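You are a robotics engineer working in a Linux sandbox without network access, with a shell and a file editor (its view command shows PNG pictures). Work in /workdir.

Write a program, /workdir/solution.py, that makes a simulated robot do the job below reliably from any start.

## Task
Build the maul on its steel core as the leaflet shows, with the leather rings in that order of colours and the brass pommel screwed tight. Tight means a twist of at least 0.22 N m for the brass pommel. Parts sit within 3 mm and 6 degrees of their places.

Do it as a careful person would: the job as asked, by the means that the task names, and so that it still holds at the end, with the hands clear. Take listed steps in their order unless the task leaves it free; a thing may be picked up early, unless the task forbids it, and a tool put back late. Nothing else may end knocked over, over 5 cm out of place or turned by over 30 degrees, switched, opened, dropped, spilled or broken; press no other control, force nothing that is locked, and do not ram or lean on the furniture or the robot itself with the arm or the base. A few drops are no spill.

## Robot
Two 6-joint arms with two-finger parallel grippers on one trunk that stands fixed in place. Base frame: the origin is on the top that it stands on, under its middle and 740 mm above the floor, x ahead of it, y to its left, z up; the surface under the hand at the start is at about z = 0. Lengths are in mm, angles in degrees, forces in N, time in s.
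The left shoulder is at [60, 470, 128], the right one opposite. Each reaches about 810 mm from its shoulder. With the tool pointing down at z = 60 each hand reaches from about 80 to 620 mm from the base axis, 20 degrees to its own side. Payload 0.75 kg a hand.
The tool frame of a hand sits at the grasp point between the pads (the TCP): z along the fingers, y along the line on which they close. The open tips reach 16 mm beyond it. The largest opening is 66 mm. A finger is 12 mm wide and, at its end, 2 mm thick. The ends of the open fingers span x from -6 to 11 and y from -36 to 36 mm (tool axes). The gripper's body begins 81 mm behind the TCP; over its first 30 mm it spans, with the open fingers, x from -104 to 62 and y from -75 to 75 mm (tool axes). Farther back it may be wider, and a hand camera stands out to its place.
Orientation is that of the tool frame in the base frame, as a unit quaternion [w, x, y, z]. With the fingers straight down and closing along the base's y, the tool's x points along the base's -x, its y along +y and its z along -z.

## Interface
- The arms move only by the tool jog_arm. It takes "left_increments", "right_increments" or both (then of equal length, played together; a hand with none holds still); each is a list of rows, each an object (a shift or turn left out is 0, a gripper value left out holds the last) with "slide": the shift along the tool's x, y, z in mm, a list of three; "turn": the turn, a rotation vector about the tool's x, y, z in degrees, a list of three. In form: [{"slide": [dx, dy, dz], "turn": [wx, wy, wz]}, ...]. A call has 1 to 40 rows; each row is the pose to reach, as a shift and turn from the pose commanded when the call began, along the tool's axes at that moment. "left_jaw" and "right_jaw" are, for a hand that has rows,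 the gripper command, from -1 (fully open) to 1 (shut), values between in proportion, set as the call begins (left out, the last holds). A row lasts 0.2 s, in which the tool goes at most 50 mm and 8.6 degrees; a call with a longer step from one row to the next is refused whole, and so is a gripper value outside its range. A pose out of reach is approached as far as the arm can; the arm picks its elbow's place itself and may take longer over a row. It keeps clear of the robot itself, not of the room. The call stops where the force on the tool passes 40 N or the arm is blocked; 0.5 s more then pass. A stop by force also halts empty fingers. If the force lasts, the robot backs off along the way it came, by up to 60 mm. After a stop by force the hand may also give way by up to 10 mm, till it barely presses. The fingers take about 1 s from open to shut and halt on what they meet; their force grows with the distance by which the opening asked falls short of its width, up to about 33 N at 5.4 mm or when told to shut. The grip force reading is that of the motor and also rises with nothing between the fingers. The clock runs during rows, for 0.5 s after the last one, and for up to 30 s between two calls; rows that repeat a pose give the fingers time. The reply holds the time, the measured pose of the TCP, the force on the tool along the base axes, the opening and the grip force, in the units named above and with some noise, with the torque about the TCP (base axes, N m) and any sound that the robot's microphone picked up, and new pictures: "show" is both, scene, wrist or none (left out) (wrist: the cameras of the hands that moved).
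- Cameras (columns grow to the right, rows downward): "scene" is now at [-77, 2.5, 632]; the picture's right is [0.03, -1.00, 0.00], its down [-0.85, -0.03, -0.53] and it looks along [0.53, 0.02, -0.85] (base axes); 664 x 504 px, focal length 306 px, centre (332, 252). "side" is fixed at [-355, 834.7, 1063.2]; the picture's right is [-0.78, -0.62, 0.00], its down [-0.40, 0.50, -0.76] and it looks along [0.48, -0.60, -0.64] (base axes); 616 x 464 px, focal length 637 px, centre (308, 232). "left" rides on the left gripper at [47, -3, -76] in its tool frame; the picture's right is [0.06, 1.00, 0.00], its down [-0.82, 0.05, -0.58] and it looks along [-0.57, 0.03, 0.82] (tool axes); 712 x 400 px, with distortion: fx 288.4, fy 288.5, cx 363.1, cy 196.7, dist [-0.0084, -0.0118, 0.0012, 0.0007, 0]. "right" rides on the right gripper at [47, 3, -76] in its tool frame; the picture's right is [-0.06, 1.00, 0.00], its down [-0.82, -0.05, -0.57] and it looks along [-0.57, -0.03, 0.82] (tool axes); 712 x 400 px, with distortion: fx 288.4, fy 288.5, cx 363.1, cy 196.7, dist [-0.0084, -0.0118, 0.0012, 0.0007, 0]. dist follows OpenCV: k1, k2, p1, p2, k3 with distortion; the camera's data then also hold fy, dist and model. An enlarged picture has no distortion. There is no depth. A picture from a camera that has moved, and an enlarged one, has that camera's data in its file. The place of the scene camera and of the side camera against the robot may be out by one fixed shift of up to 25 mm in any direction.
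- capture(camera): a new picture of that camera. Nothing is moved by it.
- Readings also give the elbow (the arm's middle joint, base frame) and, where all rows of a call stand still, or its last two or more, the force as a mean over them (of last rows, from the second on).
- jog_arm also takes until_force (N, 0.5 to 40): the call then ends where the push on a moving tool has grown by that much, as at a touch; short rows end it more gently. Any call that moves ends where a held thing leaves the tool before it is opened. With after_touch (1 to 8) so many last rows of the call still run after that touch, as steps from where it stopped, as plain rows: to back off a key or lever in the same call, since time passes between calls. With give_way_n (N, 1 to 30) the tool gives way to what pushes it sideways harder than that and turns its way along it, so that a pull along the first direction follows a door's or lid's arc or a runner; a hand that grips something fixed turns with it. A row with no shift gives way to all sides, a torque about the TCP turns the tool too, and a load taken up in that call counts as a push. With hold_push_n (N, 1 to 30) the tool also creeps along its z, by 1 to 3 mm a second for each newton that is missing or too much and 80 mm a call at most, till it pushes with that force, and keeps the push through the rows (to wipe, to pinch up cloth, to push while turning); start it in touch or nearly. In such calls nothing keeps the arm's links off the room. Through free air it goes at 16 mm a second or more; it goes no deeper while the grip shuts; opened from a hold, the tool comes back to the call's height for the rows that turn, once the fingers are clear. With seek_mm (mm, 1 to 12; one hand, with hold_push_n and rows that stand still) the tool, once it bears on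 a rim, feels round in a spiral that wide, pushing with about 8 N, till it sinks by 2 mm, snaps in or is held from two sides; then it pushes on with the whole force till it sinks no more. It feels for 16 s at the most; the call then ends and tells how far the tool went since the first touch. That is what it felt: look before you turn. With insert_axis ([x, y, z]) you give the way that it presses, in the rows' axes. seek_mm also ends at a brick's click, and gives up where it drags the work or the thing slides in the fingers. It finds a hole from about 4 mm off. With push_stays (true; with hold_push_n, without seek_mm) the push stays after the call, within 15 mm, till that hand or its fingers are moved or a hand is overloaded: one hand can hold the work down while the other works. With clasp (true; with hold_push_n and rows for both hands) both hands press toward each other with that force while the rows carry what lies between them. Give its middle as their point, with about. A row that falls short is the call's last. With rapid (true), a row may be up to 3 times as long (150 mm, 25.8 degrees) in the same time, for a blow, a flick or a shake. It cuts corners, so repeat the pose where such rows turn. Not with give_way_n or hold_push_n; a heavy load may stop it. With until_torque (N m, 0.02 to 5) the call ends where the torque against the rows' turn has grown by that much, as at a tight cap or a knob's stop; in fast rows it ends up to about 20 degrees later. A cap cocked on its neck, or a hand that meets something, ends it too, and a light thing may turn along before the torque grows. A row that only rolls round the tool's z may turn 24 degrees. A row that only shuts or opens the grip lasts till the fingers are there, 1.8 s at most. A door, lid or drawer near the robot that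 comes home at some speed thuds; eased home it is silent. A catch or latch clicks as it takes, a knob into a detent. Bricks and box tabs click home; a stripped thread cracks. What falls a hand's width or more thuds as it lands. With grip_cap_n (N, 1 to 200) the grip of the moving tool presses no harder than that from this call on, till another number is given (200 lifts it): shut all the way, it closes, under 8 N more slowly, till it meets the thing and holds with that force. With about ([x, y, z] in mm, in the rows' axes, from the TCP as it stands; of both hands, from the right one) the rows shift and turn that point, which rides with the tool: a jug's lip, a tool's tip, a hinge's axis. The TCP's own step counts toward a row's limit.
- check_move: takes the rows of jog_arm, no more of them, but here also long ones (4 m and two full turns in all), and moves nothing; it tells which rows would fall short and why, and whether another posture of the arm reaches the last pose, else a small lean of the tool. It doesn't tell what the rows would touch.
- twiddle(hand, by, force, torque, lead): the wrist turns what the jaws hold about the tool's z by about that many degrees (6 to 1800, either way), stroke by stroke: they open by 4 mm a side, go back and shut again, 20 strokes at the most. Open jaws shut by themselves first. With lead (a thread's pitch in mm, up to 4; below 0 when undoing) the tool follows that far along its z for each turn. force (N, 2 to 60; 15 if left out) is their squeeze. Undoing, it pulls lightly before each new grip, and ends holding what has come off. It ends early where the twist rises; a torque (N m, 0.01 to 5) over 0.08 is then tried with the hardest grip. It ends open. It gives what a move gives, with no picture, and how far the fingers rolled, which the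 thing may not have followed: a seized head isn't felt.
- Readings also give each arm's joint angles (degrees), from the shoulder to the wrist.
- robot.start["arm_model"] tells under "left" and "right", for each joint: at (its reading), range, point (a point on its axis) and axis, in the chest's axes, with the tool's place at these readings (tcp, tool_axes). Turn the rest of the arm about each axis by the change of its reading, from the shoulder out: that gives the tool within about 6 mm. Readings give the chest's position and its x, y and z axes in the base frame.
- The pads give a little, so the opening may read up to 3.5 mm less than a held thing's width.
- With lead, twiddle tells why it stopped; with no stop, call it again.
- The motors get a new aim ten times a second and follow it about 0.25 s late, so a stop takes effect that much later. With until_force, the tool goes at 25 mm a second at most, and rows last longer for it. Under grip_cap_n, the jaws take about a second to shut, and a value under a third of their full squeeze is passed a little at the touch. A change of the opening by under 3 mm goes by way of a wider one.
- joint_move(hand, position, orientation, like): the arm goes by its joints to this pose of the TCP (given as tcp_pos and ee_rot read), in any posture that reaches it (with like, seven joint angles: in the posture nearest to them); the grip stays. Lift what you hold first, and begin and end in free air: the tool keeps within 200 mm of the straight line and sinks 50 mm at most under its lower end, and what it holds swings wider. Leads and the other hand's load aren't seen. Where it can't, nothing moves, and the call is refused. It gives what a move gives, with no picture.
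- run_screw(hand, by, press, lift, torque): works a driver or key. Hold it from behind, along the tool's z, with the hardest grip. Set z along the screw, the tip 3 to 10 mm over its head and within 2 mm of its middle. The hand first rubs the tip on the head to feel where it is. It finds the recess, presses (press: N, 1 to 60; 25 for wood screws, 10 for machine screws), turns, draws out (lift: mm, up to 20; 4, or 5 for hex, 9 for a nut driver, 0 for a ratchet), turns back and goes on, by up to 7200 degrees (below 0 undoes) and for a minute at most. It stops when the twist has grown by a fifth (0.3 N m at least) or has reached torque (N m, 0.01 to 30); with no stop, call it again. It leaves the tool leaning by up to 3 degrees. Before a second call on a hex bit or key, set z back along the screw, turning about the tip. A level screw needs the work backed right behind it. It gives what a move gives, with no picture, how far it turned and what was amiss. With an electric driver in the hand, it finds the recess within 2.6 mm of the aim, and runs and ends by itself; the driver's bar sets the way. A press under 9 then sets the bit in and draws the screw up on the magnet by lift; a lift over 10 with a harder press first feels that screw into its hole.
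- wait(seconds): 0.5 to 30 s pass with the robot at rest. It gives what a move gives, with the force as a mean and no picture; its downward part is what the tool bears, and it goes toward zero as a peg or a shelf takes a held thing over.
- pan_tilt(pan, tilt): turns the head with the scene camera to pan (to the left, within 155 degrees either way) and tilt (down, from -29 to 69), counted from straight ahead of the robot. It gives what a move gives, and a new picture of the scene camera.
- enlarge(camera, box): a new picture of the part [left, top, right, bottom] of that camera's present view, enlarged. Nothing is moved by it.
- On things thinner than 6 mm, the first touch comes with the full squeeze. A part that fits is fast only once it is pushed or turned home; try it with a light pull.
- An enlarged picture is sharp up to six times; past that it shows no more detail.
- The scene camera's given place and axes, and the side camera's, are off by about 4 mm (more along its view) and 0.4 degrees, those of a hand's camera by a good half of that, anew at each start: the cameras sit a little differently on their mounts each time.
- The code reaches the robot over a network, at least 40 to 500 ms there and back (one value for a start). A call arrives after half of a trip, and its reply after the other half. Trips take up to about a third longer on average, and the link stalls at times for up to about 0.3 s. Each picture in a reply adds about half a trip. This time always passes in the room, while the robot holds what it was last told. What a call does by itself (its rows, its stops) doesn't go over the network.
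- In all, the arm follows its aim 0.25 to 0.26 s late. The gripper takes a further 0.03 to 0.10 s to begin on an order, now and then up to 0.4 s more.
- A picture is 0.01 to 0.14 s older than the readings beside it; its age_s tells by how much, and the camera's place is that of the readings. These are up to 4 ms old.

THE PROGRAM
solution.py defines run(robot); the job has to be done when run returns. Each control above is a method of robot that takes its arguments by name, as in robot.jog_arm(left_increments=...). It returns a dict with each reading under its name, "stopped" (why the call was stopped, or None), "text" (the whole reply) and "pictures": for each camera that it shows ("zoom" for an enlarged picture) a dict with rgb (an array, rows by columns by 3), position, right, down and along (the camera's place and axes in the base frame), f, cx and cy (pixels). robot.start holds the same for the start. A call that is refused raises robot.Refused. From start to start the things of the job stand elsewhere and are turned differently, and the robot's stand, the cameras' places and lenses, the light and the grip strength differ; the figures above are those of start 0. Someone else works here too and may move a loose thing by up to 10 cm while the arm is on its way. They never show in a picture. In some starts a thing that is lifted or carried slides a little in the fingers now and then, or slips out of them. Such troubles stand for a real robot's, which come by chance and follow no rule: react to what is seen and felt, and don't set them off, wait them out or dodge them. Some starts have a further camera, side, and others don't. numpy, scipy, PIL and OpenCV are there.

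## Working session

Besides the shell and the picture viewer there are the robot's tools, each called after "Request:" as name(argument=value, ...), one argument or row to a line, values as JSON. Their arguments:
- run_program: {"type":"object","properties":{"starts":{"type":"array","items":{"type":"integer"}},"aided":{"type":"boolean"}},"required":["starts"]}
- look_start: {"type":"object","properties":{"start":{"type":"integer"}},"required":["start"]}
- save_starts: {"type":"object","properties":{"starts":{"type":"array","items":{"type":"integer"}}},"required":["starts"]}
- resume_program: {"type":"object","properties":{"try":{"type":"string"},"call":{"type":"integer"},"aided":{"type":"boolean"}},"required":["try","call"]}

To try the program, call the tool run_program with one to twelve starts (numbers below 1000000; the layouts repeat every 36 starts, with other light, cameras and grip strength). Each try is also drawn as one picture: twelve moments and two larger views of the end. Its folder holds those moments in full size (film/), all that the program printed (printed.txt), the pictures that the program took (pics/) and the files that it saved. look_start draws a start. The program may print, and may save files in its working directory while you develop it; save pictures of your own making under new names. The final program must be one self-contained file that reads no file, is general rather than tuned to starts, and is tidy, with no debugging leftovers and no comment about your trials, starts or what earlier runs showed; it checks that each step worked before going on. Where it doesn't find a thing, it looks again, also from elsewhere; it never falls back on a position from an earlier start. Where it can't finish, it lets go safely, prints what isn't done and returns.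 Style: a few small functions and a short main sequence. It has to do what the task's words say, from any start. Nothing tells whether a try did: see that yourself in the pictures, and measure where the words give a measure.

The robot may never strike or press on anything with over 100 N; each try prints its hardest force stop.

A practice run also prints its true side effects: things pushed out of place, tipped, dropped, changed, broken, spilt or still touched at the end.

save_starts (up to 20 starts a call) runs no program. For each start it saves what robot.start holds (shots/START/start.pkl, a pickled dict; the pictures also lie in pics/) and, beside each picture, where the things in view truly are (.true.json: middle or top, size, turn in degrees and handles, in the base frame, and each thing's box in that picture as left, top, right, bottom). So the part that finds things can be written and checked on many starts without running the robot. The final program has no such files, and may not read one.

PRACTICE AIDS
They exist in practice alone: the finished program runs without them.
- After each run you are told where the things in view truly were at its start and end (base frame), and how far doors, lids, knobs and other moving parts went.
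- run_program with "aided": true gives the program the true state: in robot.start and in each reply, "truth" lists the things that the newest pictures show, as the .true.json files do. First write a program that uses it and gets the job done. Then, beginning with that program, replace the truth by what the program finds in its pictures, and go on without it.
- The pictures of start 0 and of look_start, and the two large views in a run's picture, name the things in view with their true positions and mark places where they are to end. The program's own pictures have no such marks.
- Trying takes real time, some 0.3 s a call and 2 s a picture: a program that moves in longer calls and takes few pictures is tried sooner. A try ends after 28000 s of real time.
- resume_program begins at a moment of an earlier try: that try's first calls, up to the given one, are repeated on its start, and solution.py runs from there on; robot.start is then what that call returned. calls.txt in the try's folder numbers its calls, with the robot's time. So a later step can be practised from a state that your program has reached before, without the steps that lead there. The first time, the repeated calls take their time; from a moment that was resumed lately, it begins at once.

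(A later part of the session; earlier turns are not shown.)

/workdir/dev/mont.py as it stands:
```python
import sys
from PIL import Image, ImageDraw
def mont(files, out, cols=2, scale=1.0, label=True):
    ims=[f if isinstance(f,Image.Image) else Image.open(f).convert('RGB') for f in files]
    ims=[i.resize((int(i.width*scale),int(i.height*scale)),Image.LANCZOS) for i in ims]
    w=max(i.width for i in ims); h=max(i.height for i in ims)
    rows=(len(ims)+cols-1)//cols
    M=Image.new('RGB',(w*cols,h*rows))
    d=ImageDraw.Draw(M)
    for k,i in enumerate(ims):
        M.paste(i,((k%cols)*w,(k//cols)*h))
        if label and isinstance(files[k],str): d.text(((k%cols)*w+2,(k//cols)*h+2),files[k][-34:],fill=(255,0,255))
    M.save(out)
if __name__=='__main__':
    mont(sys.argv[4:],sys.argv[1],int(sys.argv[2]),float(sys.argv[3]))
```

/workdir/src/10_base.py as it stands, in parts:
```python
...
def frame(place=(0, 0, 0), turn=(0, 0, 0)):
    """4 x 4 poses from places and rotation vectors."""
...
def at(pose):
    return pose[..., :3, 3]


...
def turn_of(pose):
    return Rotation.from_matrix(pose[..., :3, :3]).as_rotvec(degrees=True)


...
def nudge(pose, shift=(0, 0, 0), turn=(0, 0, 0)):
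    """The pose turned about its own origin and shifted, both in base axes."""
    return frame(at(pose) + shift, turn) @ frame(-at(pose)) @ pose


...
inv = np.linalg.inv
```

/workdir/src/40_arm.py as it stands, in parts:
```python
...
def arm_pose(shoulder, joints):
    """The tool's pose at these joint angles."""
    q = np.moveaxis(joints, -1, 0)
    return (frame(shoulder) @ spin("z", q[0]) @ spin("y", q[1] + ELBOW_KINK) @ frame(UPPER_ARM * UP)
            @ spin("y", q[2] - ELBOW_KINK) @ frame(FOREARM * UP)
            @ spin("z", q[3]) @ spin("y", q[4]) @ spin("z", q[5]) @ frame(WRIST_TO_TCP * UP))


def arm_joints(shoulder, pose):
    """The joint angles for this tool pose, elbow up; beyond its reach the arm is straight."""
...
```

Request:
run_program(
  starts=[3,2],
  aided=true,
)

```text
start 3: the program ran to its end; ended at 94 s after 74 calls; force stops 0; side effects: none; picture: runs/009_start3/film.png
truly, at the start (base frame, mm): maul head middle [345.0, 162.0, 47.0], turned 45.0 degrees; brass guard middle [254.0, -188.0, 19.0], turned 121.0 degrees; leather grip ring middle [228.0, -259.0, 9.0], turned -119.0 degrees; leather grip ring middle [492.0, 27.0, 9.0], turned -17.0 degrees; leather grip ring middle [281.0, -29.0, 21.0], turned 68.0 degrees; leather grip ring middle [428.0, 97.0, 21.0], turned -132.0 degrees; leather grip ring middle [507.0, -119.0, 9.0], turned 115.0 degrees; leather grip ring middle [298.0, 89.0, 21.0], turned 147.0 degrees; ferrule middle [283.0, 253.0, 17.0], turned -126.0 degrees; brass pommel middle [215.0, -59.0, 11.0], turned 9.0 degrees; maul core middle [360.0, 5.0, 122.0], turned -90.0 degrees; maul kit board middle [360.0, 5.0, 12.0], turned -90.0 degrees; leaflet middle [612.0, 288.0, 133.0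], turned -92.0 degrees; polishing cloth middle [354.0, 483.0, 15.0], its own corners [[396.0, 429.0, 1.0], [434.0, 554.0, 1.0], [428.0, 555.0, 1.0], [255.0, 512.0, 1.0]], 36% lying open
truly, at the end (base frame, mm): maul head middle [345.0, 162.0, 47.0], turned 45.0 degrees; brass guard middle [254.0, -188.0, 19.0], turned 121.0 degrees; leather grip ring middle [228.0, -259.0, 9.0], turned -119.0 degrees; leather grip ring middle [492.0, 27.0, 9.0], turned -17.0 degrees; leather grip ring middle [281.0, -29.0, 21.0], turned 68.0 degrees; leather grip ring middle [428.0, 97.0, 21.0], turned -132.0 degrees; leather grip ring middle [507.0, -119.0, 9.0], turned 115.0 degrees; leather grip ring middle [298.0, 89.0, 21.0], turned 147.0 degrees; ferrule middle [283.0, 253.0, 17.0], turned -126.0 degrees; brass pommel middle [215.0, -59.0, 11.0], turned 9.0 degrees; polishing cloth middle [381.0, -499.0, 15.0], its own corners [[456.0, -494.0, 1.0], [381.0, -450.0, 8.0], [242.0, -444.0, 1.0], [408.0, -573.0, 1.0]], 32% lying open; maul core middle [360.0, 5.0, 122.0], turned -90.0 degrees; maul kit board middle [360.0, 5.0, 12.0], turned -90.0 degrees; leaflet middle [612.0, 288.0, 133.0], turned -92.0 degrees; polishing cloth middle [354.0, 483.0, 15.0], its own corners [[396.0, 429.0, 1.0], [434.0, 554.0, 1.0], [428.0, 555.0, 1.0], [255.0, 512.0, 1.0]], 36% lying open

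start 2: the program ran to its end; ended at 111 s after 74 calls; force stops 0; side effects: none; picture: runs/009_start2/film.png
truly, at the start (base frame, mm): maul head middle [333.0, 216.0, 47.0], turned 139.0 degrees; brass guard middle [171.0, -137.0, 7.0], turned -177.0 degrees; leather grip ring middle [156.0, -64.0, 9.0], turned -45.0 degrees; leather grip ring middle [429.0, 238.0, 16.0], turned 90.0 degrees; leather grip ring middle [339.0, 28.0, 21.0], turned -117.0 degrees; leather grip ring middle [401.0, 118.0, 21.0], turned 137.0 degrees; leather grip ring middle [230.0, 65.0, 21.0], turned 151.0 degrees; leather grip ring middle [168.0, 21.0, 9.0], turned 74.0 degrees; ferrule middle [424.0, 32.0, 15.0], turned -2.0 degrees; brass pommel middle [237.0, -367.0, 11.0], turned 54.0 degrees; maul core middle [310.0, -45.0, 122.0], turned -90.0 degrees; maul kit board middle [310.0, -45.0, 12.0], turned -90.0 degrees; leaflet middle [564.0, 273.0, 133.0], turned -90.0 degrees; polishing cloth middle [305.0, 433.0, 15.0], its own corners [[346.0, 379.0, 1.0], [384.0, 504.0, 1.0], [378.0, 505.0, 1.0], [205.0, 461.0, 1.0]], 36% lying open
truly, at the end (base frame, mm): maul head middle [333.0, 216.0, 47.0], turned 139.0 degrees; brass guard middle [171.0, -137.0, 7.0], turned -177.0 degrees; leather grip ring middle [156.0, -64.0, 9.0], turned -45.0 degrees; leather grip ring middle [429.0, 238.0, 16.0], turned 90.0 degrees; leather grip ring middle [339.0, 28.0, 21.0], turned -117.0 degrees; leather grip ring middle [401.0, 118.0, 21.0], turned 137.0 degrees; leather grip ring middle [230.0, 65.0, 21.0], turned 151.0 degrees; leather grip ring middle [168.0, 21.0, 9.0], turned 74.0 degrees; ferrule middle [424.0, 32.0, 15.0], turned -2.0 degrees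; brass pommel middle [237.0, -367.0, 11.0], turned 54.0 degrees; polishing cloth middle [331.0, -549.0, 15.0], its own corners [[406.0, -544.0, 1.0], [331.0, -500.0, 8.0], [192.0, -494.0, 1.0], [358.0, -623.0, 1.0]], 32% lying open; maul core middle [310.0, -45.0, 122.0], turned -90.0 degrees; leaflet middle [564.0, 273.0, 133.0], turned -90.0 degrees; maul kit board middle [310.0, -45.0, 12.0], turned -90.0 degrees; polishing cloth middle [305.0, 433.0, 15.0], its own corners [[346.0, 379.0, 1.0], [384.0, 504.0, 1.0], [378.0, 505.0, 1.0], [205.0, 461.0, 1.0]], 36% lying open
```

```bash
cd /workdir && grep -v '^ *$' runs/009_start3/log.txt | cut -c1-400 | head -30; cat > dev/a1.py <<'E'
from dv import *
np.set_printoptions(precision=2,suppress=True,linewidth=220,sign=' ',floatmode='fixed')
st,D=pickle.load(open(sys.argv[1]+'/data.pkl','rb'))
sh=np.add(st['chest position'],st['arm_model']['right']['point'][1])
def rp(s):
    j=np.delete(s['right_joint angles'],2); p=arm_pose(sh,j); return nudge(p,s['right_tcp_pos']-at(p))
def jac(q):
    P=arm_pose(sh,q+np.vstack([np.zeros(6),.01*np.eye(6)]))
    return np.c_[(at(P[1:])-at(P[0]))/1000/np.radians(.01),turn_of(P[1:]@inv(P[0]))/.01].T
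aim=rp(st)
for c,k,r in D:
    if c!='jog_arm': continue
    row=k['right_increments'][-1]; aim=aim@frame(row['slide'],row['turn'])
    q=arm_joints(sh,rp(r)); qa=arm_joints(sh,aim)
    if len(k['right_increments'])>3 and len(k['right_increments'])!=25: q0=qa
    tau=jac(q).T@np.r_[r['right_wrist_force'],r['right_ft_torque']]
    print(f"{r['t']:5.1f}",len(k['right_increments']),(qa-q0)[:3],(q-q0)[:3],qa-q,-tau[[0,1,2,4]])
E
cd dev && python3 a1.py ../runs/009_start3
```

```text
right hand would fall short: row 1 (row 1: the arm is stretched; short by 678.0 mm and 0.0 degrees; no clear posture reaches the last pose from here)
right hand would fall short: row 1 (row 1: joint 2 at its end (1 is at the shoulder); short by 365.0 mm and 0.0 degrees; no clear posture reaches the last pose from here)
t: 94.4
left_tcp_pos: [322.6, 146.6, 270.5]
left_ee_rot: [-0.005, 0.0, 1.0, 0.004]
left_wrist_force: [-1.3, 0.1, -0.6]
left_ft_torque: [0.02, -0.01, 0.01]
left_gripper_width: 66.0
left_finger_force: 0.1
left_joint angles: [50.8, 13.1, 0.0, 64.7, 0.2, 103.0, 50.9]
left_elbow: [139.9, 371.9, 406.9]
right_tcp_pos: [307.4, -331.5, 162.1]
right_ee_rot: [-0.208, 0.727, -0.618, -0.218]
right_wrist_force: [2.1, 1.0, 0.0]
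right_ft_torque: [-0.11, 0.04, 0.01]
right_gripper_width: 66.0
right_finger_force: 0.1
right_joint angles: [5.4, -14.9, 0.0, 125.9, 36.8, 73.2, -106.2]
right_elbow: [41.1, -471.8, 433.0]
right joints allow a turn about the tool's z of: [280.0, -60.0]
chest position: [0.1, 0.0, 128.0]
chest axes: [[1.0, 0.0, 0.0], [0.0, 1.0, 0.0], [0.0, 0.0, 1.0]]
head pan, tilt: [1.6, 56.4]
  3.0 11 [ 0.00  0.00  0.00] [-0.00  1.20  0.00] [ 0.00 -1.20 -0.00  0.12 -0.79 -0.23] [-0.01 -2.72 -1.59 -0.43]
  3.8 1 [ 0.00  0.00  0.00] [ 0.03  1.25 -0.15] [-0.03 -1.25  0.15  0.14 -0.80 -0.26] [ 0.28 -2.27 -1.16 -0.24]
  4.7 1 [ 0.00 -0.00  0.00] [ 0.03  1.09  0.10] [-0.03 -1.09 -0.10  0.14 -0.51 -0.26] [ 0.38 -2.17 -1.01 -0.14]
  5.6 1 [ 0.08  0.48 -0.27] [ 0.05  1.06  0.08] [ 0.03 -0.58 -0.35  0.21 -0.11 -0.06] [ 0.35 -1.72 -1.00 -0.34]
  6.5 1 [ 0.12  0.72 -0.40] [ 0.20  1.15 -0.13] [-0.08 -0.43 -0.28  0.30 -0.05 -0.15] [-0.05 -4.36 -5.49 -3.01]
  7.3 1 [ 0.13  0.80 -0.45] [ 0.20  1.07 -0.00] [-0.07 -0.27 -0.45  0.32  0.12 -0.13] [-0.16  0.25  1.18  0.88]
  8.1 1 [ 0.14  0.88 -0.49] [ 0.21  1.20 -0.29] [-0.06 -0.32 -0.20  0.34 -0.11 -0.12] [ 0.33  0.02  1.14  0.90]
  8.9 1 [ 0.16  0.96 -0.54] [ 0.21  1.17 -0.23] [-0.05 -0.21 -0.31  0.37 -0.07 -0.10] [ 0.09 -3.58 -5.09 -3.00]
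  9.8 1 [ 0.18  1.12 -0.63] [ 0.24  1.04 -0.01] [-0.06  0.08 -0.62  0.43  0.18 -0.10] [ 0.71 -3.10 -4.50 -2.80]
 10.6 1 [ 0.21  1.28 -0.72] [ 0.23  1.05 -0.29] [-0.02  0.23 -0.43  0.30  0.06 -0.04] [-0.06 -3.12 -6.11 -4.23]
 11.4 1 [ 0.33  2.00 -1.12] [ 0.39  1.12 -0.41] [-0.07  0.88 -0.71  0.52  0.33 -0.13] [ 0.81  1.76  0.05 -1.03]
 12.2 1 [ 0.34  2.08 -1.17] [ 0.42  1.86 -1.47] [-0.08  0.22  0.30  0.55 -0.56 -0.14] [ 0.52 -3.13 -7.18 -5.33]
 13.1 1 [ 0.35  2.16 -1.22] [ 0.44  1.88 -1.52] [-0.09  0.28  0.30  0.59 -0.57 -0.13] [ 0.06 -1.86 -4.87 -3.83]
 13.9 1 [ 0.00  0.00  0.00] [ 0.35  1.84 -0.56] [-0.35 -1.84  0.56  0.29 -0.42 -0.49] [ 0.14  2.34  7.14  5.62]
 14.7 1 [-0.08 -0.48  0.27] [ 0.24  1.29 -0.46] [-0.32 -1.77  0.73  0.16 -0.63 -0.49] [ 0.25  2.03  7.10  5.75]
 15.5 1 [-0.12 -0.72  0.41] [ 0.18  1.12 -0.42] [-0.30 -1.84  0.82  0.13 -0.72 -0.49] [-0.29  0.92  5.60  5.05]
 16.4 1 [-0.13 -0.80  0.45] [ 0.10  0.88 -0.09] [-0.23 -1.68  0.54  0.22 -0.57 -0.44] [-0.22  2.06  6.73  5.36]
 17.2 1 [-0.14 -0.88  0.50] [ 0.08  0.48  0.60] [-0.22 -1.36 -0.11  0.19  0.01 -0.43] [-0.32  1.90  6.75  5.35]
 18.0 1 [-0.16 -0.96  0.54] [ 0.07  0.51  0.48] [-0.23 -1.47  0.06  0.16 -0.21 -0.44] [ 0.11  0.44  4.57  4.11]
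 18.8 1 [-0.18 -1.12  0.63] [ 0.02  0.40  0.52] [-0.21 -1.52  0.11  0.16 -0.23 -0.44] [-0.81  0.06  4.27  4.16]
 19.6 1 [-0.21 -1.28  0.72] [-0.06  0.33  0.61] [-0.15 -1.61  0.11  0.06 -0.26 -0.39] [-0.11 -1.19  2.03  2.69]
 20.5 1 [-0.33 -2.00  1.13] [-0.07 -0.50  0.88] [-0.25 -1.50  0.25  0.24 -0.45 -0.46] [-0.45  2.31  7.17  5.53]
 21.3 1 [-0.34 -2.08  1.17] [-0.06 -0.59  1.02] [-0.28 -1.49  0.15  0.33 -0.43 -0.50] [ 0.02  1.10  5.77  4.85]
 22.1 1 [-0.35 -2.16  1.22] [-0.05 -0.61  1.01] [-0.30 -1.55  0.20  0.31 -0.48 -0.52] [ 0.18 -1.04  1.80  2.31]
 23.1 1 [-0.00 -0.00  0.00] [-0.04 -0.61  0.47] [ 0.04  0.61 -0.47  0.30  0.06  0.21] [ 0.76 -2.19 -4.71 -3.41]
 23.9 1 [ 0.01  1.44 -0.64] [ 0.03  0.54  0.37] [-0.03  0.91 -1.01  0.44  0.22  0.07] [-0.05 -2.78 -6.56 -4.97]
 24.7 1 [ 0.17 -0.29  0.09] [ 0.16  0.73 -0.23] [ 0.01 -1.02  0.32  0.18 -0.44 -0.06] [ 0.64  0.14  1.70  1.56]
 25.6 1 [-0.09  0.92 -0.35] [ 0.03  0.64 -0.06] [-0.12  0.28 -0.29  0.30 -0.38 -0.14] [-0.35 -2.46 -5.29 -4.15]
 26.4 1 [-0.15 -0.76  0.45] [ 0.05  0.66 -0.07] [-0.21 -1.42  0.52  0.18 -0.23 -0.00] [-0.20  2.07  6.22  4.81]
 27.2 1 [ 0.24  0.72  0.07] [ 0.25  0.67  0.07] [-0.01  0.04  0.00  0.21 -0.19 -0.11] [-0.03  2.23  3.46  2.08]
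 28.1 1 [ 0.01 -1.23  0.22] [ 0.22  0.26  0.15] [-0.21 -1.49  0.08  0.35  0.12 -0.22] [ 0.14  1.07  5.71  5.17]
 29.1 1 [-0.24  0.09 -0.07] [-0.03  0.16  0.38] [-0.21 -0.06 -0.46  0.25  0.08 -0.12] [-0.08 -1.04 -1.50 -0.93]
 30.1 1 [ 0.05 -0.77  0.61] [ 0.02  0.14  0.49] [ 0.03 -0.90  0.12  0.28 -0.16 -0.05] [ 0.55  2.20  5.61  4.23]
 35.7 25 [ 0.00  0.00  0.00] [ 0.13  0.24  0.38] [-0.13 -0.24 -0.38  0.04 -0.09 -0.07] [ 0.69 -2.91 -4.00 -2.29]
 41.4 25 [-0.00 -0.00  0.00] [-0.01  0.31  0.46] [ 0.01 -0.31 -0.46  0.12  0.07  0.27] [-0.03 -2.93 -3.11 -1.42]
 47.0 25 [ 0.00  0.00  0.00] [-0.02  0.41  0.00] [ 0.02 -0.41 -0.00  0.21 -0.08  0.08] [ 0.04  0.61  2.05  1.61]
 50.5 14 [ 0.00  0.00  0.00] [-0.11  0.90 -0.29] [ 0.11 -0.90  0.29 -0.44 -0.00  0.36] [ 1.56  0.00  4.47  3.21]
 51.3 1 [ 0.00 -0.00  0.00] [-0.10  0.82 -0.15] [ 0.10 -0.82  0.15 -0.53 -0.04  0.43] [ 1.31 -0.38  4.03  3.07]
 52.1 1 [ 0.00 -0.00  0.00] [-0.12  0.73 -0.05] [ 0.12 -0.73  0.05 -0.55  0.04  0.51] [ 1.32 -0.14  3.83  2.78]
 53.1 1 [ 0.08  0.48 -0.27] [-0.11  0.64  0.04] [ 0.19 -0.16 -0.31 -0.44  0.25  0.55] [ 0.28 -0.55  0.58  1.18]
 54.2 1 [ 0.12  0.72 -0.40] [-0.13  0.70 -0.03] [ 0.24  0.02 -0.38 -0.38  0.21  0.61] [-0.15 -0.83 -0.40  0.72]
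 55.0 1 [ 0.13  0.80 -0.45] [-0.16  0.69 -0.07] [ 0.29  0.11 -0.38 -0.34 -0.02  0.63] [-0.34 -0.76 -1.93 -0.16]
 55.9 1 [ 0.14  0.88 -0.49] [-0.18  0.77 -0.17] [ 0.32  0.11 -0.32 -0.32 -0.12  0.65] [-0.53 -0.52 -1.75 -0.26]
 56.7 1 [ 0.16  0.96 -0.54] [-0.24  0.78 -0.16] [ 0.39  0.18 -0.38 -0.39 -0.12  0.73] [-0.64 -0.53 -1.97 -0.44]
 57.5 1 [ 0.18  1.12 -0.63] [-0.24  0.74 -0.14] [ 0.42  0.38 -0.49 -0.37 -0.01  0.82] [-1.14 -0.47 -2.63 -1.13]
 58.4 1 [ 0.21  1.28 -0.72] [-0.24  0.69 -0.14] [ 0.45  0.59 -0.58 -0.32 -0.09  0.84] [-1.73 -0.58 -4.44 -1.92]
 59.2 1 [ 0.32  2.00 -1.12] [-0.07  1.28 -0.50] [ 0.40  0.72 -0.63 -0.15  0.10  0.88] [-1.19 -0.57 -4.29 -1.86]
 60.0 1 [ 0.34  2.08 -1.17] [-0.03  1.37 -0.60] [ 0.37  0.71 -0.57 -0.12  0.06  0.80] [-0.97 -0.39 -3.69 -1.58]
 60.8 1 [ 0.35  2.16 -1.21] [-0.19  1.70 -0.61] [ 0.55  0.46 -0.60 -0.61 -0.26  1.04] [-1.62 -0.27 -3.75 -1.72]
 61.7 1 [ 0.00 -0.00  0.00] [-0.46  0.84 -0.13] [ 0.46 -0.84  0.13 -0.64 -0.28  0.73] [ 1.67 -0.04  4.36  2.39]
 62.5 1 [-0.08 -0.48  0.27] [-0.83  0.70 -0.07] [ 0.75 -1.18  0.34 -0.66 -0.45  0.96] [ 1.59 -0.24  3.98  3.03]
 63.3 1 [-0.12 -0.72  0.41] [-0.66  0.16  0.16] [ 0.54 -0.88  0.24 -0.54 -0.41  0.81] [ 1.88 -0.15  4.13  2.45]
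 64.2 1 [-0.13 -0.80  0.45] [-0.61  0.13  0.35] [ 0.48 -0.93  0.10 -0.56 -0.34  0.83] [ 1.45 -0.20  3.71  2.09]
 65.0 1 [-0.14 -0.88  0.50] [-0.78  0.18  0.34] [ 0.64 -1.06  0.15 -0.66 -0.45  1.03] [ 1.02 -0.25  3.58  2.29]
 65.8 1 [-0.16 -0.96  0.54] [-0.77 -0.03  0.48] [ 0.62 -0.93  0.06 -0.70 -0.38  1.08] [ 1.37 -0.17  4.20  2.51]
 66.6 1 [-0.18 -1.12  0.63] [-0.77  0.01  0.46] [ 0.59 -1.13  0.17 -0.73 -0.49  0.99] [ 1.41 -0.39  3.83  2.47]
 67.4 1 [-0.21 -1.28  0.72] [-0.59 -0.47  0.41] [ 0.38 -0.81  0.31 -0.56 -0.47  0.84] [ 1.71 -0.21  3.84  2.20]
 68.3 1 [-0.33 -2.00  1.12] [-0.59 -1.21  0.92] [ 0.26 -0.79  0.21 -0.54 -0.12  0.64] [ 1.79 -0.31  4.17  2.54]
 69.1 1 [-0.34 -2.08  1.17] [-0.60 -1.32  0.98] [ 0.26 -0.76  0.19 -0.55 -0.19  0.60] [ 1.56 -0.23  3.93  2.48]
 69.9 1 [-0.35 -2.16  1.22] [-0.62 -1.38  1.08] [ 0.27 -0.78  0.14 -0.59 -0.12  0.68] [ 1.40 -0.40  3.86  2.51]
 70.8 1 [-0.00  0.00 -0.00] [-0.59 -0.69  0.84] [ 0.59  0.69 -0.84 -0.55  0.04  1.07] [-1.09 -0.46 -3.81 -1.58]
 71.6 1 [-0.18  1.02  0.33] [-0.70  0.29  0.84] [ 0.52  0.74 -0.51 -0.60 -0.25  1.29] [-1.13  0.22 -2.04 -1.51]
 72.4 1 [-0.16 -1.34  0.64] [-0.68 -0.52  0.85] [ 0.52 -0.82 -0.21 -0.56  0.12  0.97] [ 1.28 -0.60  3.00  2.61]
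 73.3 1 [-0.12 -1.58  0.26] [-0.60 -0.78  0.78] [ 0.48 -0.79 -0.52 -0.58  0.11  0.73] [ 0.77 -1.18  0.92  1.56]
 74.1 1 [-0.15  0.45  0.55] [-0.69 -0.43  0.86] [ 0.54  0.88 -0.32 -0.67 -0.22  0.84] [ 0.01  0.88  0.50 -0.72]
 74.9 1 [ 0.21 -0.25  0.16] [-0.22 -0.23  0.76] [ 0.42 -0.02 -0.59 -0.72  0.08  0.71] [-0.22 -1.10 -3.30 -0.72]
 75.8 1 [ 0.17  1.23  0.29] [-0.22  0.35  0.88] [ 0.39  0.89 -0.59 -0.56  0.25  0.61] [-0.56  0.50 -1.17 -0.69]
 76.6 1 [ 0.17 -1.40  0.59] [-0.25 -0.40  0.73] [ 0.42 -1.00 -0.15 -0.60 -0.33  0.56] [ 1.02 -0.71  1.86  1.84]
 77.4 1 [ 0.10 -1.03 -0.19] [-0.24 -0.61  0.52] [ 0.34 -0.42 -0.71 -0.73 -0.46  0.73] [-0.62 -1.44 -2.69 -0.58]
 83.1 25 [ 0.00 -0.00 -0.00] [-0.48  0.05  0.31] [ 0.48 -0.05 -0.31 -0.63 -0.11  0.95] [ 0.16  0.30  1.33  0.45]
 88.7 25 [ 0.00 -0.00  0.00] [-0.58  0.02  0.30] [ 0.58 -0.02 -0.30 -0.63 -0.24  0.92] [ 0.45  0.17  1.15  0.32]
 94.4 25 [ 0.00 -0.00  0.00] [-0.50  0.07  0.30] [ 0.50 -0.07 -0.30 -0.55 -0.16  0.69] [ 0.03 -0.12  0.54  0.38]
```

```bash
cd /workdir/dev && cat > a2.py <<'E'
from dv import *
import matplotlib; matplotlib.use('Agg'); import matplotlib.pyplot as plt
E
python3 a2.py; cat > a1.py <<'E'
from dv import *
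np.set_printoptions(precision=2,suppress=True,linewidth=220,sign=' ',floatmode='fixed')
st,D=pickle.load(open(sys.argv[1]+'/data.pkl','rb'))
print(st['arm_model']['right'])
sh=np.array([60,-470,128.])
def rj(s): return np.delete(s['right_joint angles'],2)
def rp(s):
    p=arm_pose(sh,rj(s)); return nudge(p,s['right_tcp_pos']-at(p))
aim=rp(st);aim2=aim.copy();last=st
for c,k,r in D:
    if c!='jog_arm': continue
    row=k['right_increments'][-1]; aim=aim@frame(row['slide'],row['turn'])
    q=rj(r); qa=arm_joints(sh,aim)
    if len(k['right_increments'])>3 and len(k['right_increments'])!=25: q0=qa; print(q0)
    print(f"{r['t']:5.1f}",len(k['right_increments']),(qa-q0)[:3],qa-q,r['right_tcp_pos']-at(arm_pose(sh,q)),r['right_wrist_force'])
E
python3 a1.py ../runs/009_start2
```

```text
{'at': [60.78, 20.95, 0.0, 53.1, -0.01, 106.65, 60.75], 'range': [[-175.0, 175.0], [-104.0, 70.0], [0.0, 0.0], [2.0, 178.0], [-175.0, 175.0], [-105.0, 126.0], [-175.0, 175.0]], 'point': [[60.0, -470.0, -48.0], [60.0, -470.0, 0.0], [60.0, -470.0, 0.0], [139.5, -327.9, 258.9], [233.3, -160.0, 313.9], [280.3, -76.1, 341.4], [279.7, -77.2, 236.7]], 'axis': [[0.0, 0.0, 1.0], [-0.8728, 0.4881, 0.0], [0.0, 0.0, 0.0], [-0.8728, 0.4881, 0.0], [0.4693, 0.8392, 0.2749], [-0.8728, 0.4881, -0.0002], [-0.0058, -0.0106, -0.9999]], 'slides': [False, False, False, False, False, False, False], 'tcp': [279.2, -78.2, 141.7], 'tool_axes': [[-1.0, 0.0002, 0.005], [0.0002, 0.9999, -0.0106], [-0.005, -0.0106, -0.9999]]}
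[59.53  4.39 74.79  0.01 63.32 -0.01]
  3.3 12 [ 0.00  0.00  0.00] [ 0.03 -1.41  0.59  0.41 -0.68 -0.51] [-0.29  0.02  0.02] [9.9, 16.6, 9.9]
  4.3 1 [ 0.00 -0.00  0.00] [ 0.13 -1.31  0.49 -0.09 -0.58  0.19] [ 0.32 -0.24 -0.44] [8.7, 16.8, 9.1]
  5.4 1 [-0.00  0.00 -0.00] [ 0.23 -1.31  0.39 -0.09 -0.58  0.19] [-0.43  0.28  0.28] [8.2, 16.4, 7.7]
  6.9 1 [ 0.08  0.48 -0.27] [ 0.31 -0.83  0.12  0.03 -0.33  0.31] [-0.48  0.03  0.37] [5.6, 7.9, 3.8]
  8.0 1 [ 0.12  0.72 -0.40] [ 0.15 -0.49 -0.02  0.19 -0.25  0.17] [-0.28  0.38 -0.30] [2.0, 2.3, -1.1]
  9.0 1 [ 0.13  0.80 -0.45] [-0.14 -0.41 -0.06  0.31 -0.23 -0.01] [ 0.52 -0.19  0.10] [5.0, 6.2, 3.4]
 10.1 1 [ 0.14  0.88 -0.49] [-0.12 -0.33 -0.11  0.43 -0.20 -0.09] [-0.15  0.16  0.20] [6.6, 8.8, 6.5]
 11.2 1 [ 0.16  0.96 -0.54] [-0.11 -0.25 -0.15  0.45 -0.18 -0.07] [-0.15  0.16  0.20] [5.1, 7.5, 4.7]
 12.2 1 [ 0.18  1.12 -0.63] [-0.09 -0.09 -0.24  0.29 -0.33 -0.03] [-0.22  0.23  0.21] [-4.4, -5.8, -8.3]
 13.2 1 [ 0.21  1.28 -0.72] [-0.06  0.07 -0.33  0.23 -0.28  0.01] [ 0.05  0.08  0.61] [-3.3, -5.5, -6.2]
 14.3 1 [ 0.33  2.00 -1.12] [ 0.06  0.69 -0.24  0.30 -0.25  0.19] [-0.04  0.31 -0.01] [-8.3, -14.8, -11.6]
 15.3 1 [ 0.34  2.08 -1.17] [ 0.07  0.77 -0.18  0.32 -0.23  0.21] [-0.03  0.35 -0.53] [-7.2, -14.5, -10.9]
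 16.4 1 [ 0.35  2.16 -1.21] [-0.02  0.75 -0.23  0.34 -0.20  0.23] [ 0.37 -0.17  0.45] [-3.3, -9.1, -3.8]
 17.4 1 [ 0.00  0.00 -0.00] [-0.07 -1.41  0.99 -0.09 -0.88  0.09] [ 0.12 -0.39 -0.05] [8.7, 16.6, 9.5]
 18.5 1 [-0.08 -0.48  0.27] [-0.05 -1.69  1.06 -0.11 -1.03 -0.03] [ 0.01 -0.00  0.54] [7.4, 14.5, 5.7]
 19.6 1 [-0.12 -0.72  0.40] [-0.08 -1.63  1.09  0.03 -1.00 -0.09] [-0.08  0.07 -0.27] [9.6, 17.8, 10.1]
 20.6 1 [-0.13 -0.80  0.45] [-0.10 -1.41  0.84  0.11 -0.93 -0.11] [ 0.09  0.22 -0.23] [9.4, 17.0, 10.1]
 21.7 1 [-0.14 -0.88  0.49] [-0.11 -1.49  0.88  0.19 -0.95 -0.13] [-0.18  0.18 -0.14] [9.4, 14.9, 10.3]
 22.7 1 [-0.16 -0.96  0.54] [-0.12 -1.57  0.83  0.17 -0.98 -0.15] [-0.19  0.23  0.59] [7.1, 14.2, 7.2]
 23.8 1 [-0.18 -1.12  0.63] [-0.15 -1.03 -0.08  0.23 -0.03 -0.19] [-0.46  0.06 -0.06] [10.5, 16.5, 10.2]
 24.8 1 [-0.21 -1.28  0.72] [-0.18 -0.99 -0.09  0.19  0.02 -0.23] [-0.27  0.05  0.02] [9.4, 15.8, 8.4]
 26.0 1 [-0.33 -2.00  1.12] [-0.19 -1.21  0.21  0.01 -0.30 -0.31] [-0.03 -0.18  0.43] [7.5, 13.8, 4.5]
 27.1 1 [-0.34 -2.08  1.17] [-0.21 -1.09  0.26 -0.01 -0.33 -0.23] [ 0.42 -0.39  0.10] [8.8, 16.2, 7.4]
 28.2 1 [-0.35 -2.16  1.21] [-0.12 -1.07  0.30 -0.03 -0.45 -0.15] [ 0.39 -0.02 -0.35] [7.6, 10.3, 1.3]
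 29.2 1 [ 0.00  0.00 -0.00] [ 0.23  0.99 -0.91  0.21  0.22  0.19] [-0.19  0.21  0.42] [-7.9, -14.1, -11.8]
 30.3 1 [ 0.01  1.44 -0.64] [ 0.04  1.13 -0.95  0.26 -0.07 -0.17] [-0.01  0.02 -0.15] [-7.7, -14.7, -9.2]
 31.4 1 [ 0.17 -0.29  0.09] [-0.10 -0.70 -0.12  0.23  0.08 -0.18] [-0.08  0.08  0.51] [1.8, 2.6, -2.0]
 32.4 1 [-0.09  0.92 -0.35] [-0.36  0.61 -0.27  0.27 -0.44 -0.39] [ 0.18  0.07 -0.13] [-8.7, -12.9, -10.5]
 33.5 1 [-0.15 -0.76  0.45] [-0.32 -1.17  0.74  0.43 -0.39 -0.02] [-0.11  0.41  0.01] [5.0, 10.2, 3.2]
 34.5 1 [ 0.24  0.72  0.07] [ 0.07  0.41 -0.04  0.23 -0.22 -0.13] [ 0.26  0.11 -0.01] [4.7, 7.0, 8.7]
 35.6 1 [ 0.01 -1.23  0.22] [-0.16 -1.14  0.11  0.13 -0.27 -0.17] [-0.02  0.17  0.07] [6.2, 14.4, 6.8]
 36.6 1 [-0.24  0.09 -0.07] [-0.31  0.28 -0.19  0.16 -0.04 -0.23] [ 0.11  0.06 -0.43] [1.5, 4.1, 5.4]
 37.7 1 [ 0.05 -0.77  0.61] [-0.02 -0.58  0.50  0.41 -0.57 -0.41] [ 0.33  0.17 -0.08] [4.4, 4.9, 0.4]
 43.5 25 [ 0.00  0.00 -0.00] [ 0.03 -0.11 -0.51  0.11 -0.18 -0.01] [ 0.20  0.04  0.08] [-4.7, -8.5, -9.6]
 49.4 25 [ 0.00  0.00 -0.00] [-0.27 -0.31 -0.21  0.31 -0.28 -0.31] [ 0.04 -0.07 -0.44] [1.7, 3.5, 2.6]
 55.2 25 [ 0.00  0.00 -0.00] [-0.17 -0.11 -0.31  0.11 -0.18 -0.21] [ 0.11 -0.36  0.24] [-1.2, -2.2, -4.3]
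[   5.91  -15.00  125.64   36.26   73.04 -105.50]
 58.8 13 [ 0.00  0.00  0.00] [ 0.21 -0.80  0.34 -0.24 -0.26  0.10] [ 0.08 -0.29  0.46] [14.3, 2.2, -0.3]
 59.9 1 [ 0.00 -0.00  0.00] [ 0.41 -0.40 -0.06 -0.54 -0.26  0.30] [ 0.08 -0.13  0.02] [13.0, 2.3, 1.4]
 60.9 1 [ 0.00 -0.00 -0.00] [ 0.41 -0.40 -0.06 -0.54 -0.26  0.30] [-0.12 -0.13  0.02] [11.5, 2.1, 0.8]
 62.3 1 [ 0.08  0.48 -0.27] [ 0.59  0.08 -0.33 -0.72 -0.21  0.62] [-0.16 -0.04 -0.19] [4.1, 3.1, -1.0]
 63.3 1 [ 0.12  0.72 -0.40] [ 0.63  0.32 -0.47 -0.66 -0.24  0.68] [ 0.08 -0.07 -0.23] [3.4, 1.9, -0.1]
 64.4 1 [ 0.13  0.80 -0.45] [ 0.64  0.40 -0.61 -0.74 -0.21  0.70] [ 0.41 -0.10  0.16] [2.8, -0.6, -0.7]
 65.5 1 [ 0.14  0.88 -0.49] [ 0.66  0.48 -0.56 -0.72 -0.19  0.72] [-0.26  0.06 -0.22] [-2.6, -1.6, -2.8]
 66.5 1 [ 0.16  0.96 -0.54] [ 0.67  0.56 -0.60 -0.70 -0.26  0.74] [ 0.08  0.03 -0.17] [-5.4, 1.8, -3.6]
 67.6 1 [ 0.18  1.12 -0.63] [ 0.70  0.72 -0.69 -0.66 -0.21  0.78] [ 0.28  0.03  0.03] [-9.7, -0.7, -2.2]
 68.6 1 [ 0.21  1.28 -0.72] [ 0.72  0.58 -0.48 -0.62 -0.26  0.82] [-0.27 -0.05 -0.11] [-11.5, -0.5, -5.1]
 69.7 1 [ 0.33  2.00 -1.12] [ 0.64  0.90 -0.79 -0.54 -0.04  0.80] [-0.23  0.34  0.35] [-11.2, -1.6, -4.4]
 70.7 1 [ 0.34  2.08 -1.17] [ 0.55  0.78 -0.73 -0.62 -0.11  0.82] [ 0.22  0.05  0.14] [-10.5, -1.0, -3.0]
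 71.8 1 [ 0.35  2.16 -1.21] [ 0.57  0.86 -0.68 -0.60 -0.09  0.84] [-0.15  0.11 -0.14] [-9.0, -1.2, -3.1]
 72.8 1 [-0.00  0.00 -0.00] [ 0.51 -1.00  0.04 -0.84 -0.56  0.80] [ 0.01  0.53  0.46] [13.0, 2.3, 0.6]
 73.9 1 [-0.08 -0.48  0.27] [ 0.54 -0.78  0.01 -0.66 -0.61  0.78] [-0.11  0.17 -0.06] [13.7, 0.8, 2.1]
 75.0 1 [-0.12 -0.72  0.40] [ 0.50 -0.92  0.04 -0.72 -0.69  0.72] [ 0.22  0.02 -0.02] [11.5, 0.9, 0.3]
 76.0 1 [-0.13 -0.80  0.45] [ 0.48 -1.00  0.09 -0.74 -0.71  0.70] [ 0.12 -0.08 -0.02] [12.4, 1.3, 0.4]
 77.1 1 [-0.14 -0.88  0.49] [ 0.47 -0.98  0.13 -0.66 -0.74  0.68] [ 0.02  0.10  0.01] [10.2, 2.0, -2.6]
 78.1 1 [-0.16 -0.96  0.54] [ 0.46 -1.06  0.18 -0.68 -0.76  0.66] [-0.18  0.00 -0.09] [10.7, 1.8, -1.4]
 79.2 1 [-0.18 -1.12  0.63] [ 0.53 -0.52 -0.13 -0.72 -0.31  0.62] [-0.44  0.29 -0.17] [13.8, 1.2, 2.1]
 80.2 1 [-0.21 -1.28  0.72] [ 0.51 -0.68 -0.14 -0.76 -0.36  0.58] [-0.07  0.23  0.22] [12.3, 2.1, 1.5]
 81.3 1 [-0.33 -2.00  1.12] [ 0.39 -0.70  0.16 -0.54 -0.59  0.40] [ 0.01  0.20  0.53] [13.5, 2.4, 1.1]
 82.3 1 [-0.34 -2.08  1.17] [ 0.38 -0.68  0.21 -0.56 -0.61  0.38] [-0.13  0.11 -0.12] [12.9, 0.9, 1.4]
 83.4 1 [-0.35 -2.16  1.21] [ 0.36 -0.76  0.15 -0.58 -0.64  0.36] [ 0.13  0.05  0.27] [12.3, 1.1, 0.4]
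 84.5 1 [ 0.00  0.00  0.00] [ 0.41  0.90 -0.66 -0.34 -0.06  0.50] [-0.22 -0.08 -0.26] [-11.0, -0.5, -4.9]
 85.6 1 [-0.18  1.02  0.33] [ 0.43  0.92 -0.33 -0.71 -0.47  0.74] [ 0.07  0.06 -0.03] [-2.0, 0.2, 4.2]
 86.6 1 [-0.16 -1.34  0.64] [ 0.45 -0.94 -0.03 -0.66 -0.09  0.68] [-0.20 -0.00 -0.01] [11.8, 1.8, -1.0]
 87.7 1 [-0.12 -1.58  0.26] [ 0.60 -0.48 -0.40 -0.77 -0.23  0.52] [-0.05  0.34 -0.49] [9.1, 1.1, -1.7]
 88.7 1 [-0.15  0.45  0.55] [ 0.57  0.74 -0.22 -0.67 -0.71  0.68] [ 0.37 -0.18  0.18] [-3.2, -0.9, 3.8]
 89.8 1 [ 0.21 -0.25  0.16] [ 0.62 -0.05 -0.60 -0.92  0.01  1.03] [-0.01  0.25  0.26] [-0.6, -1.0, -1.5]
 90.8 1 [ 0.17  1.23  0.29] [ 0.38  0.63 -0.48 -0.65  0.10  0.47] [ 0.29  0.03  0.23] [-7.2, -0.3, -1.7]
 91.9 1 [ 0.17 -1.40  0.59] [ 0.39 -0.90 -0.08 -0.61 -0.29  0.55] [-0.23 -0.09  0.20] [11.7, 0.4, -0.2]
 93.0 1 [ 0.10 -1.03 -0.19] [ 0.41 -0.33 -0.95 -0.74 -0.20  0.64] [ 0.33  0.35  0.57] [8.0, 1.5, -3.3]
 98.8 25 [ 0.00  0.00  0.00] [ 0.31  0.20 -0.46 -0.54 -0.46  0.30] [ 0.45 -0.20  0.26] [-0.8, -0.6, -1.3]
104.7 25 [ 0.00  0.00  0.00] [ 0.61 -0.20 -0.36 -0.64 -0.26  0.70] [-0.02  0.41  0.08] [5.1, -0.3, -2.7]
110.6 25 [ 0.00  0.00  0.00] [ 0.61  0.20 -0.56 -0.84 -0.36  0.90] [ 0.21 -0.46 -0.27] [-6.1, 1.7, -4.6]Traceback (most recent call last):
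  File "/workdir/dev/a2.py", line 2, in <module>
    import matplotlib; matplotlib.use('Agg'); import matplotlib.pyplot as plt
    ^^^^^^^^^^^^^^^^^
ModuleNotFoundError: No module named 'matplotlib'
```

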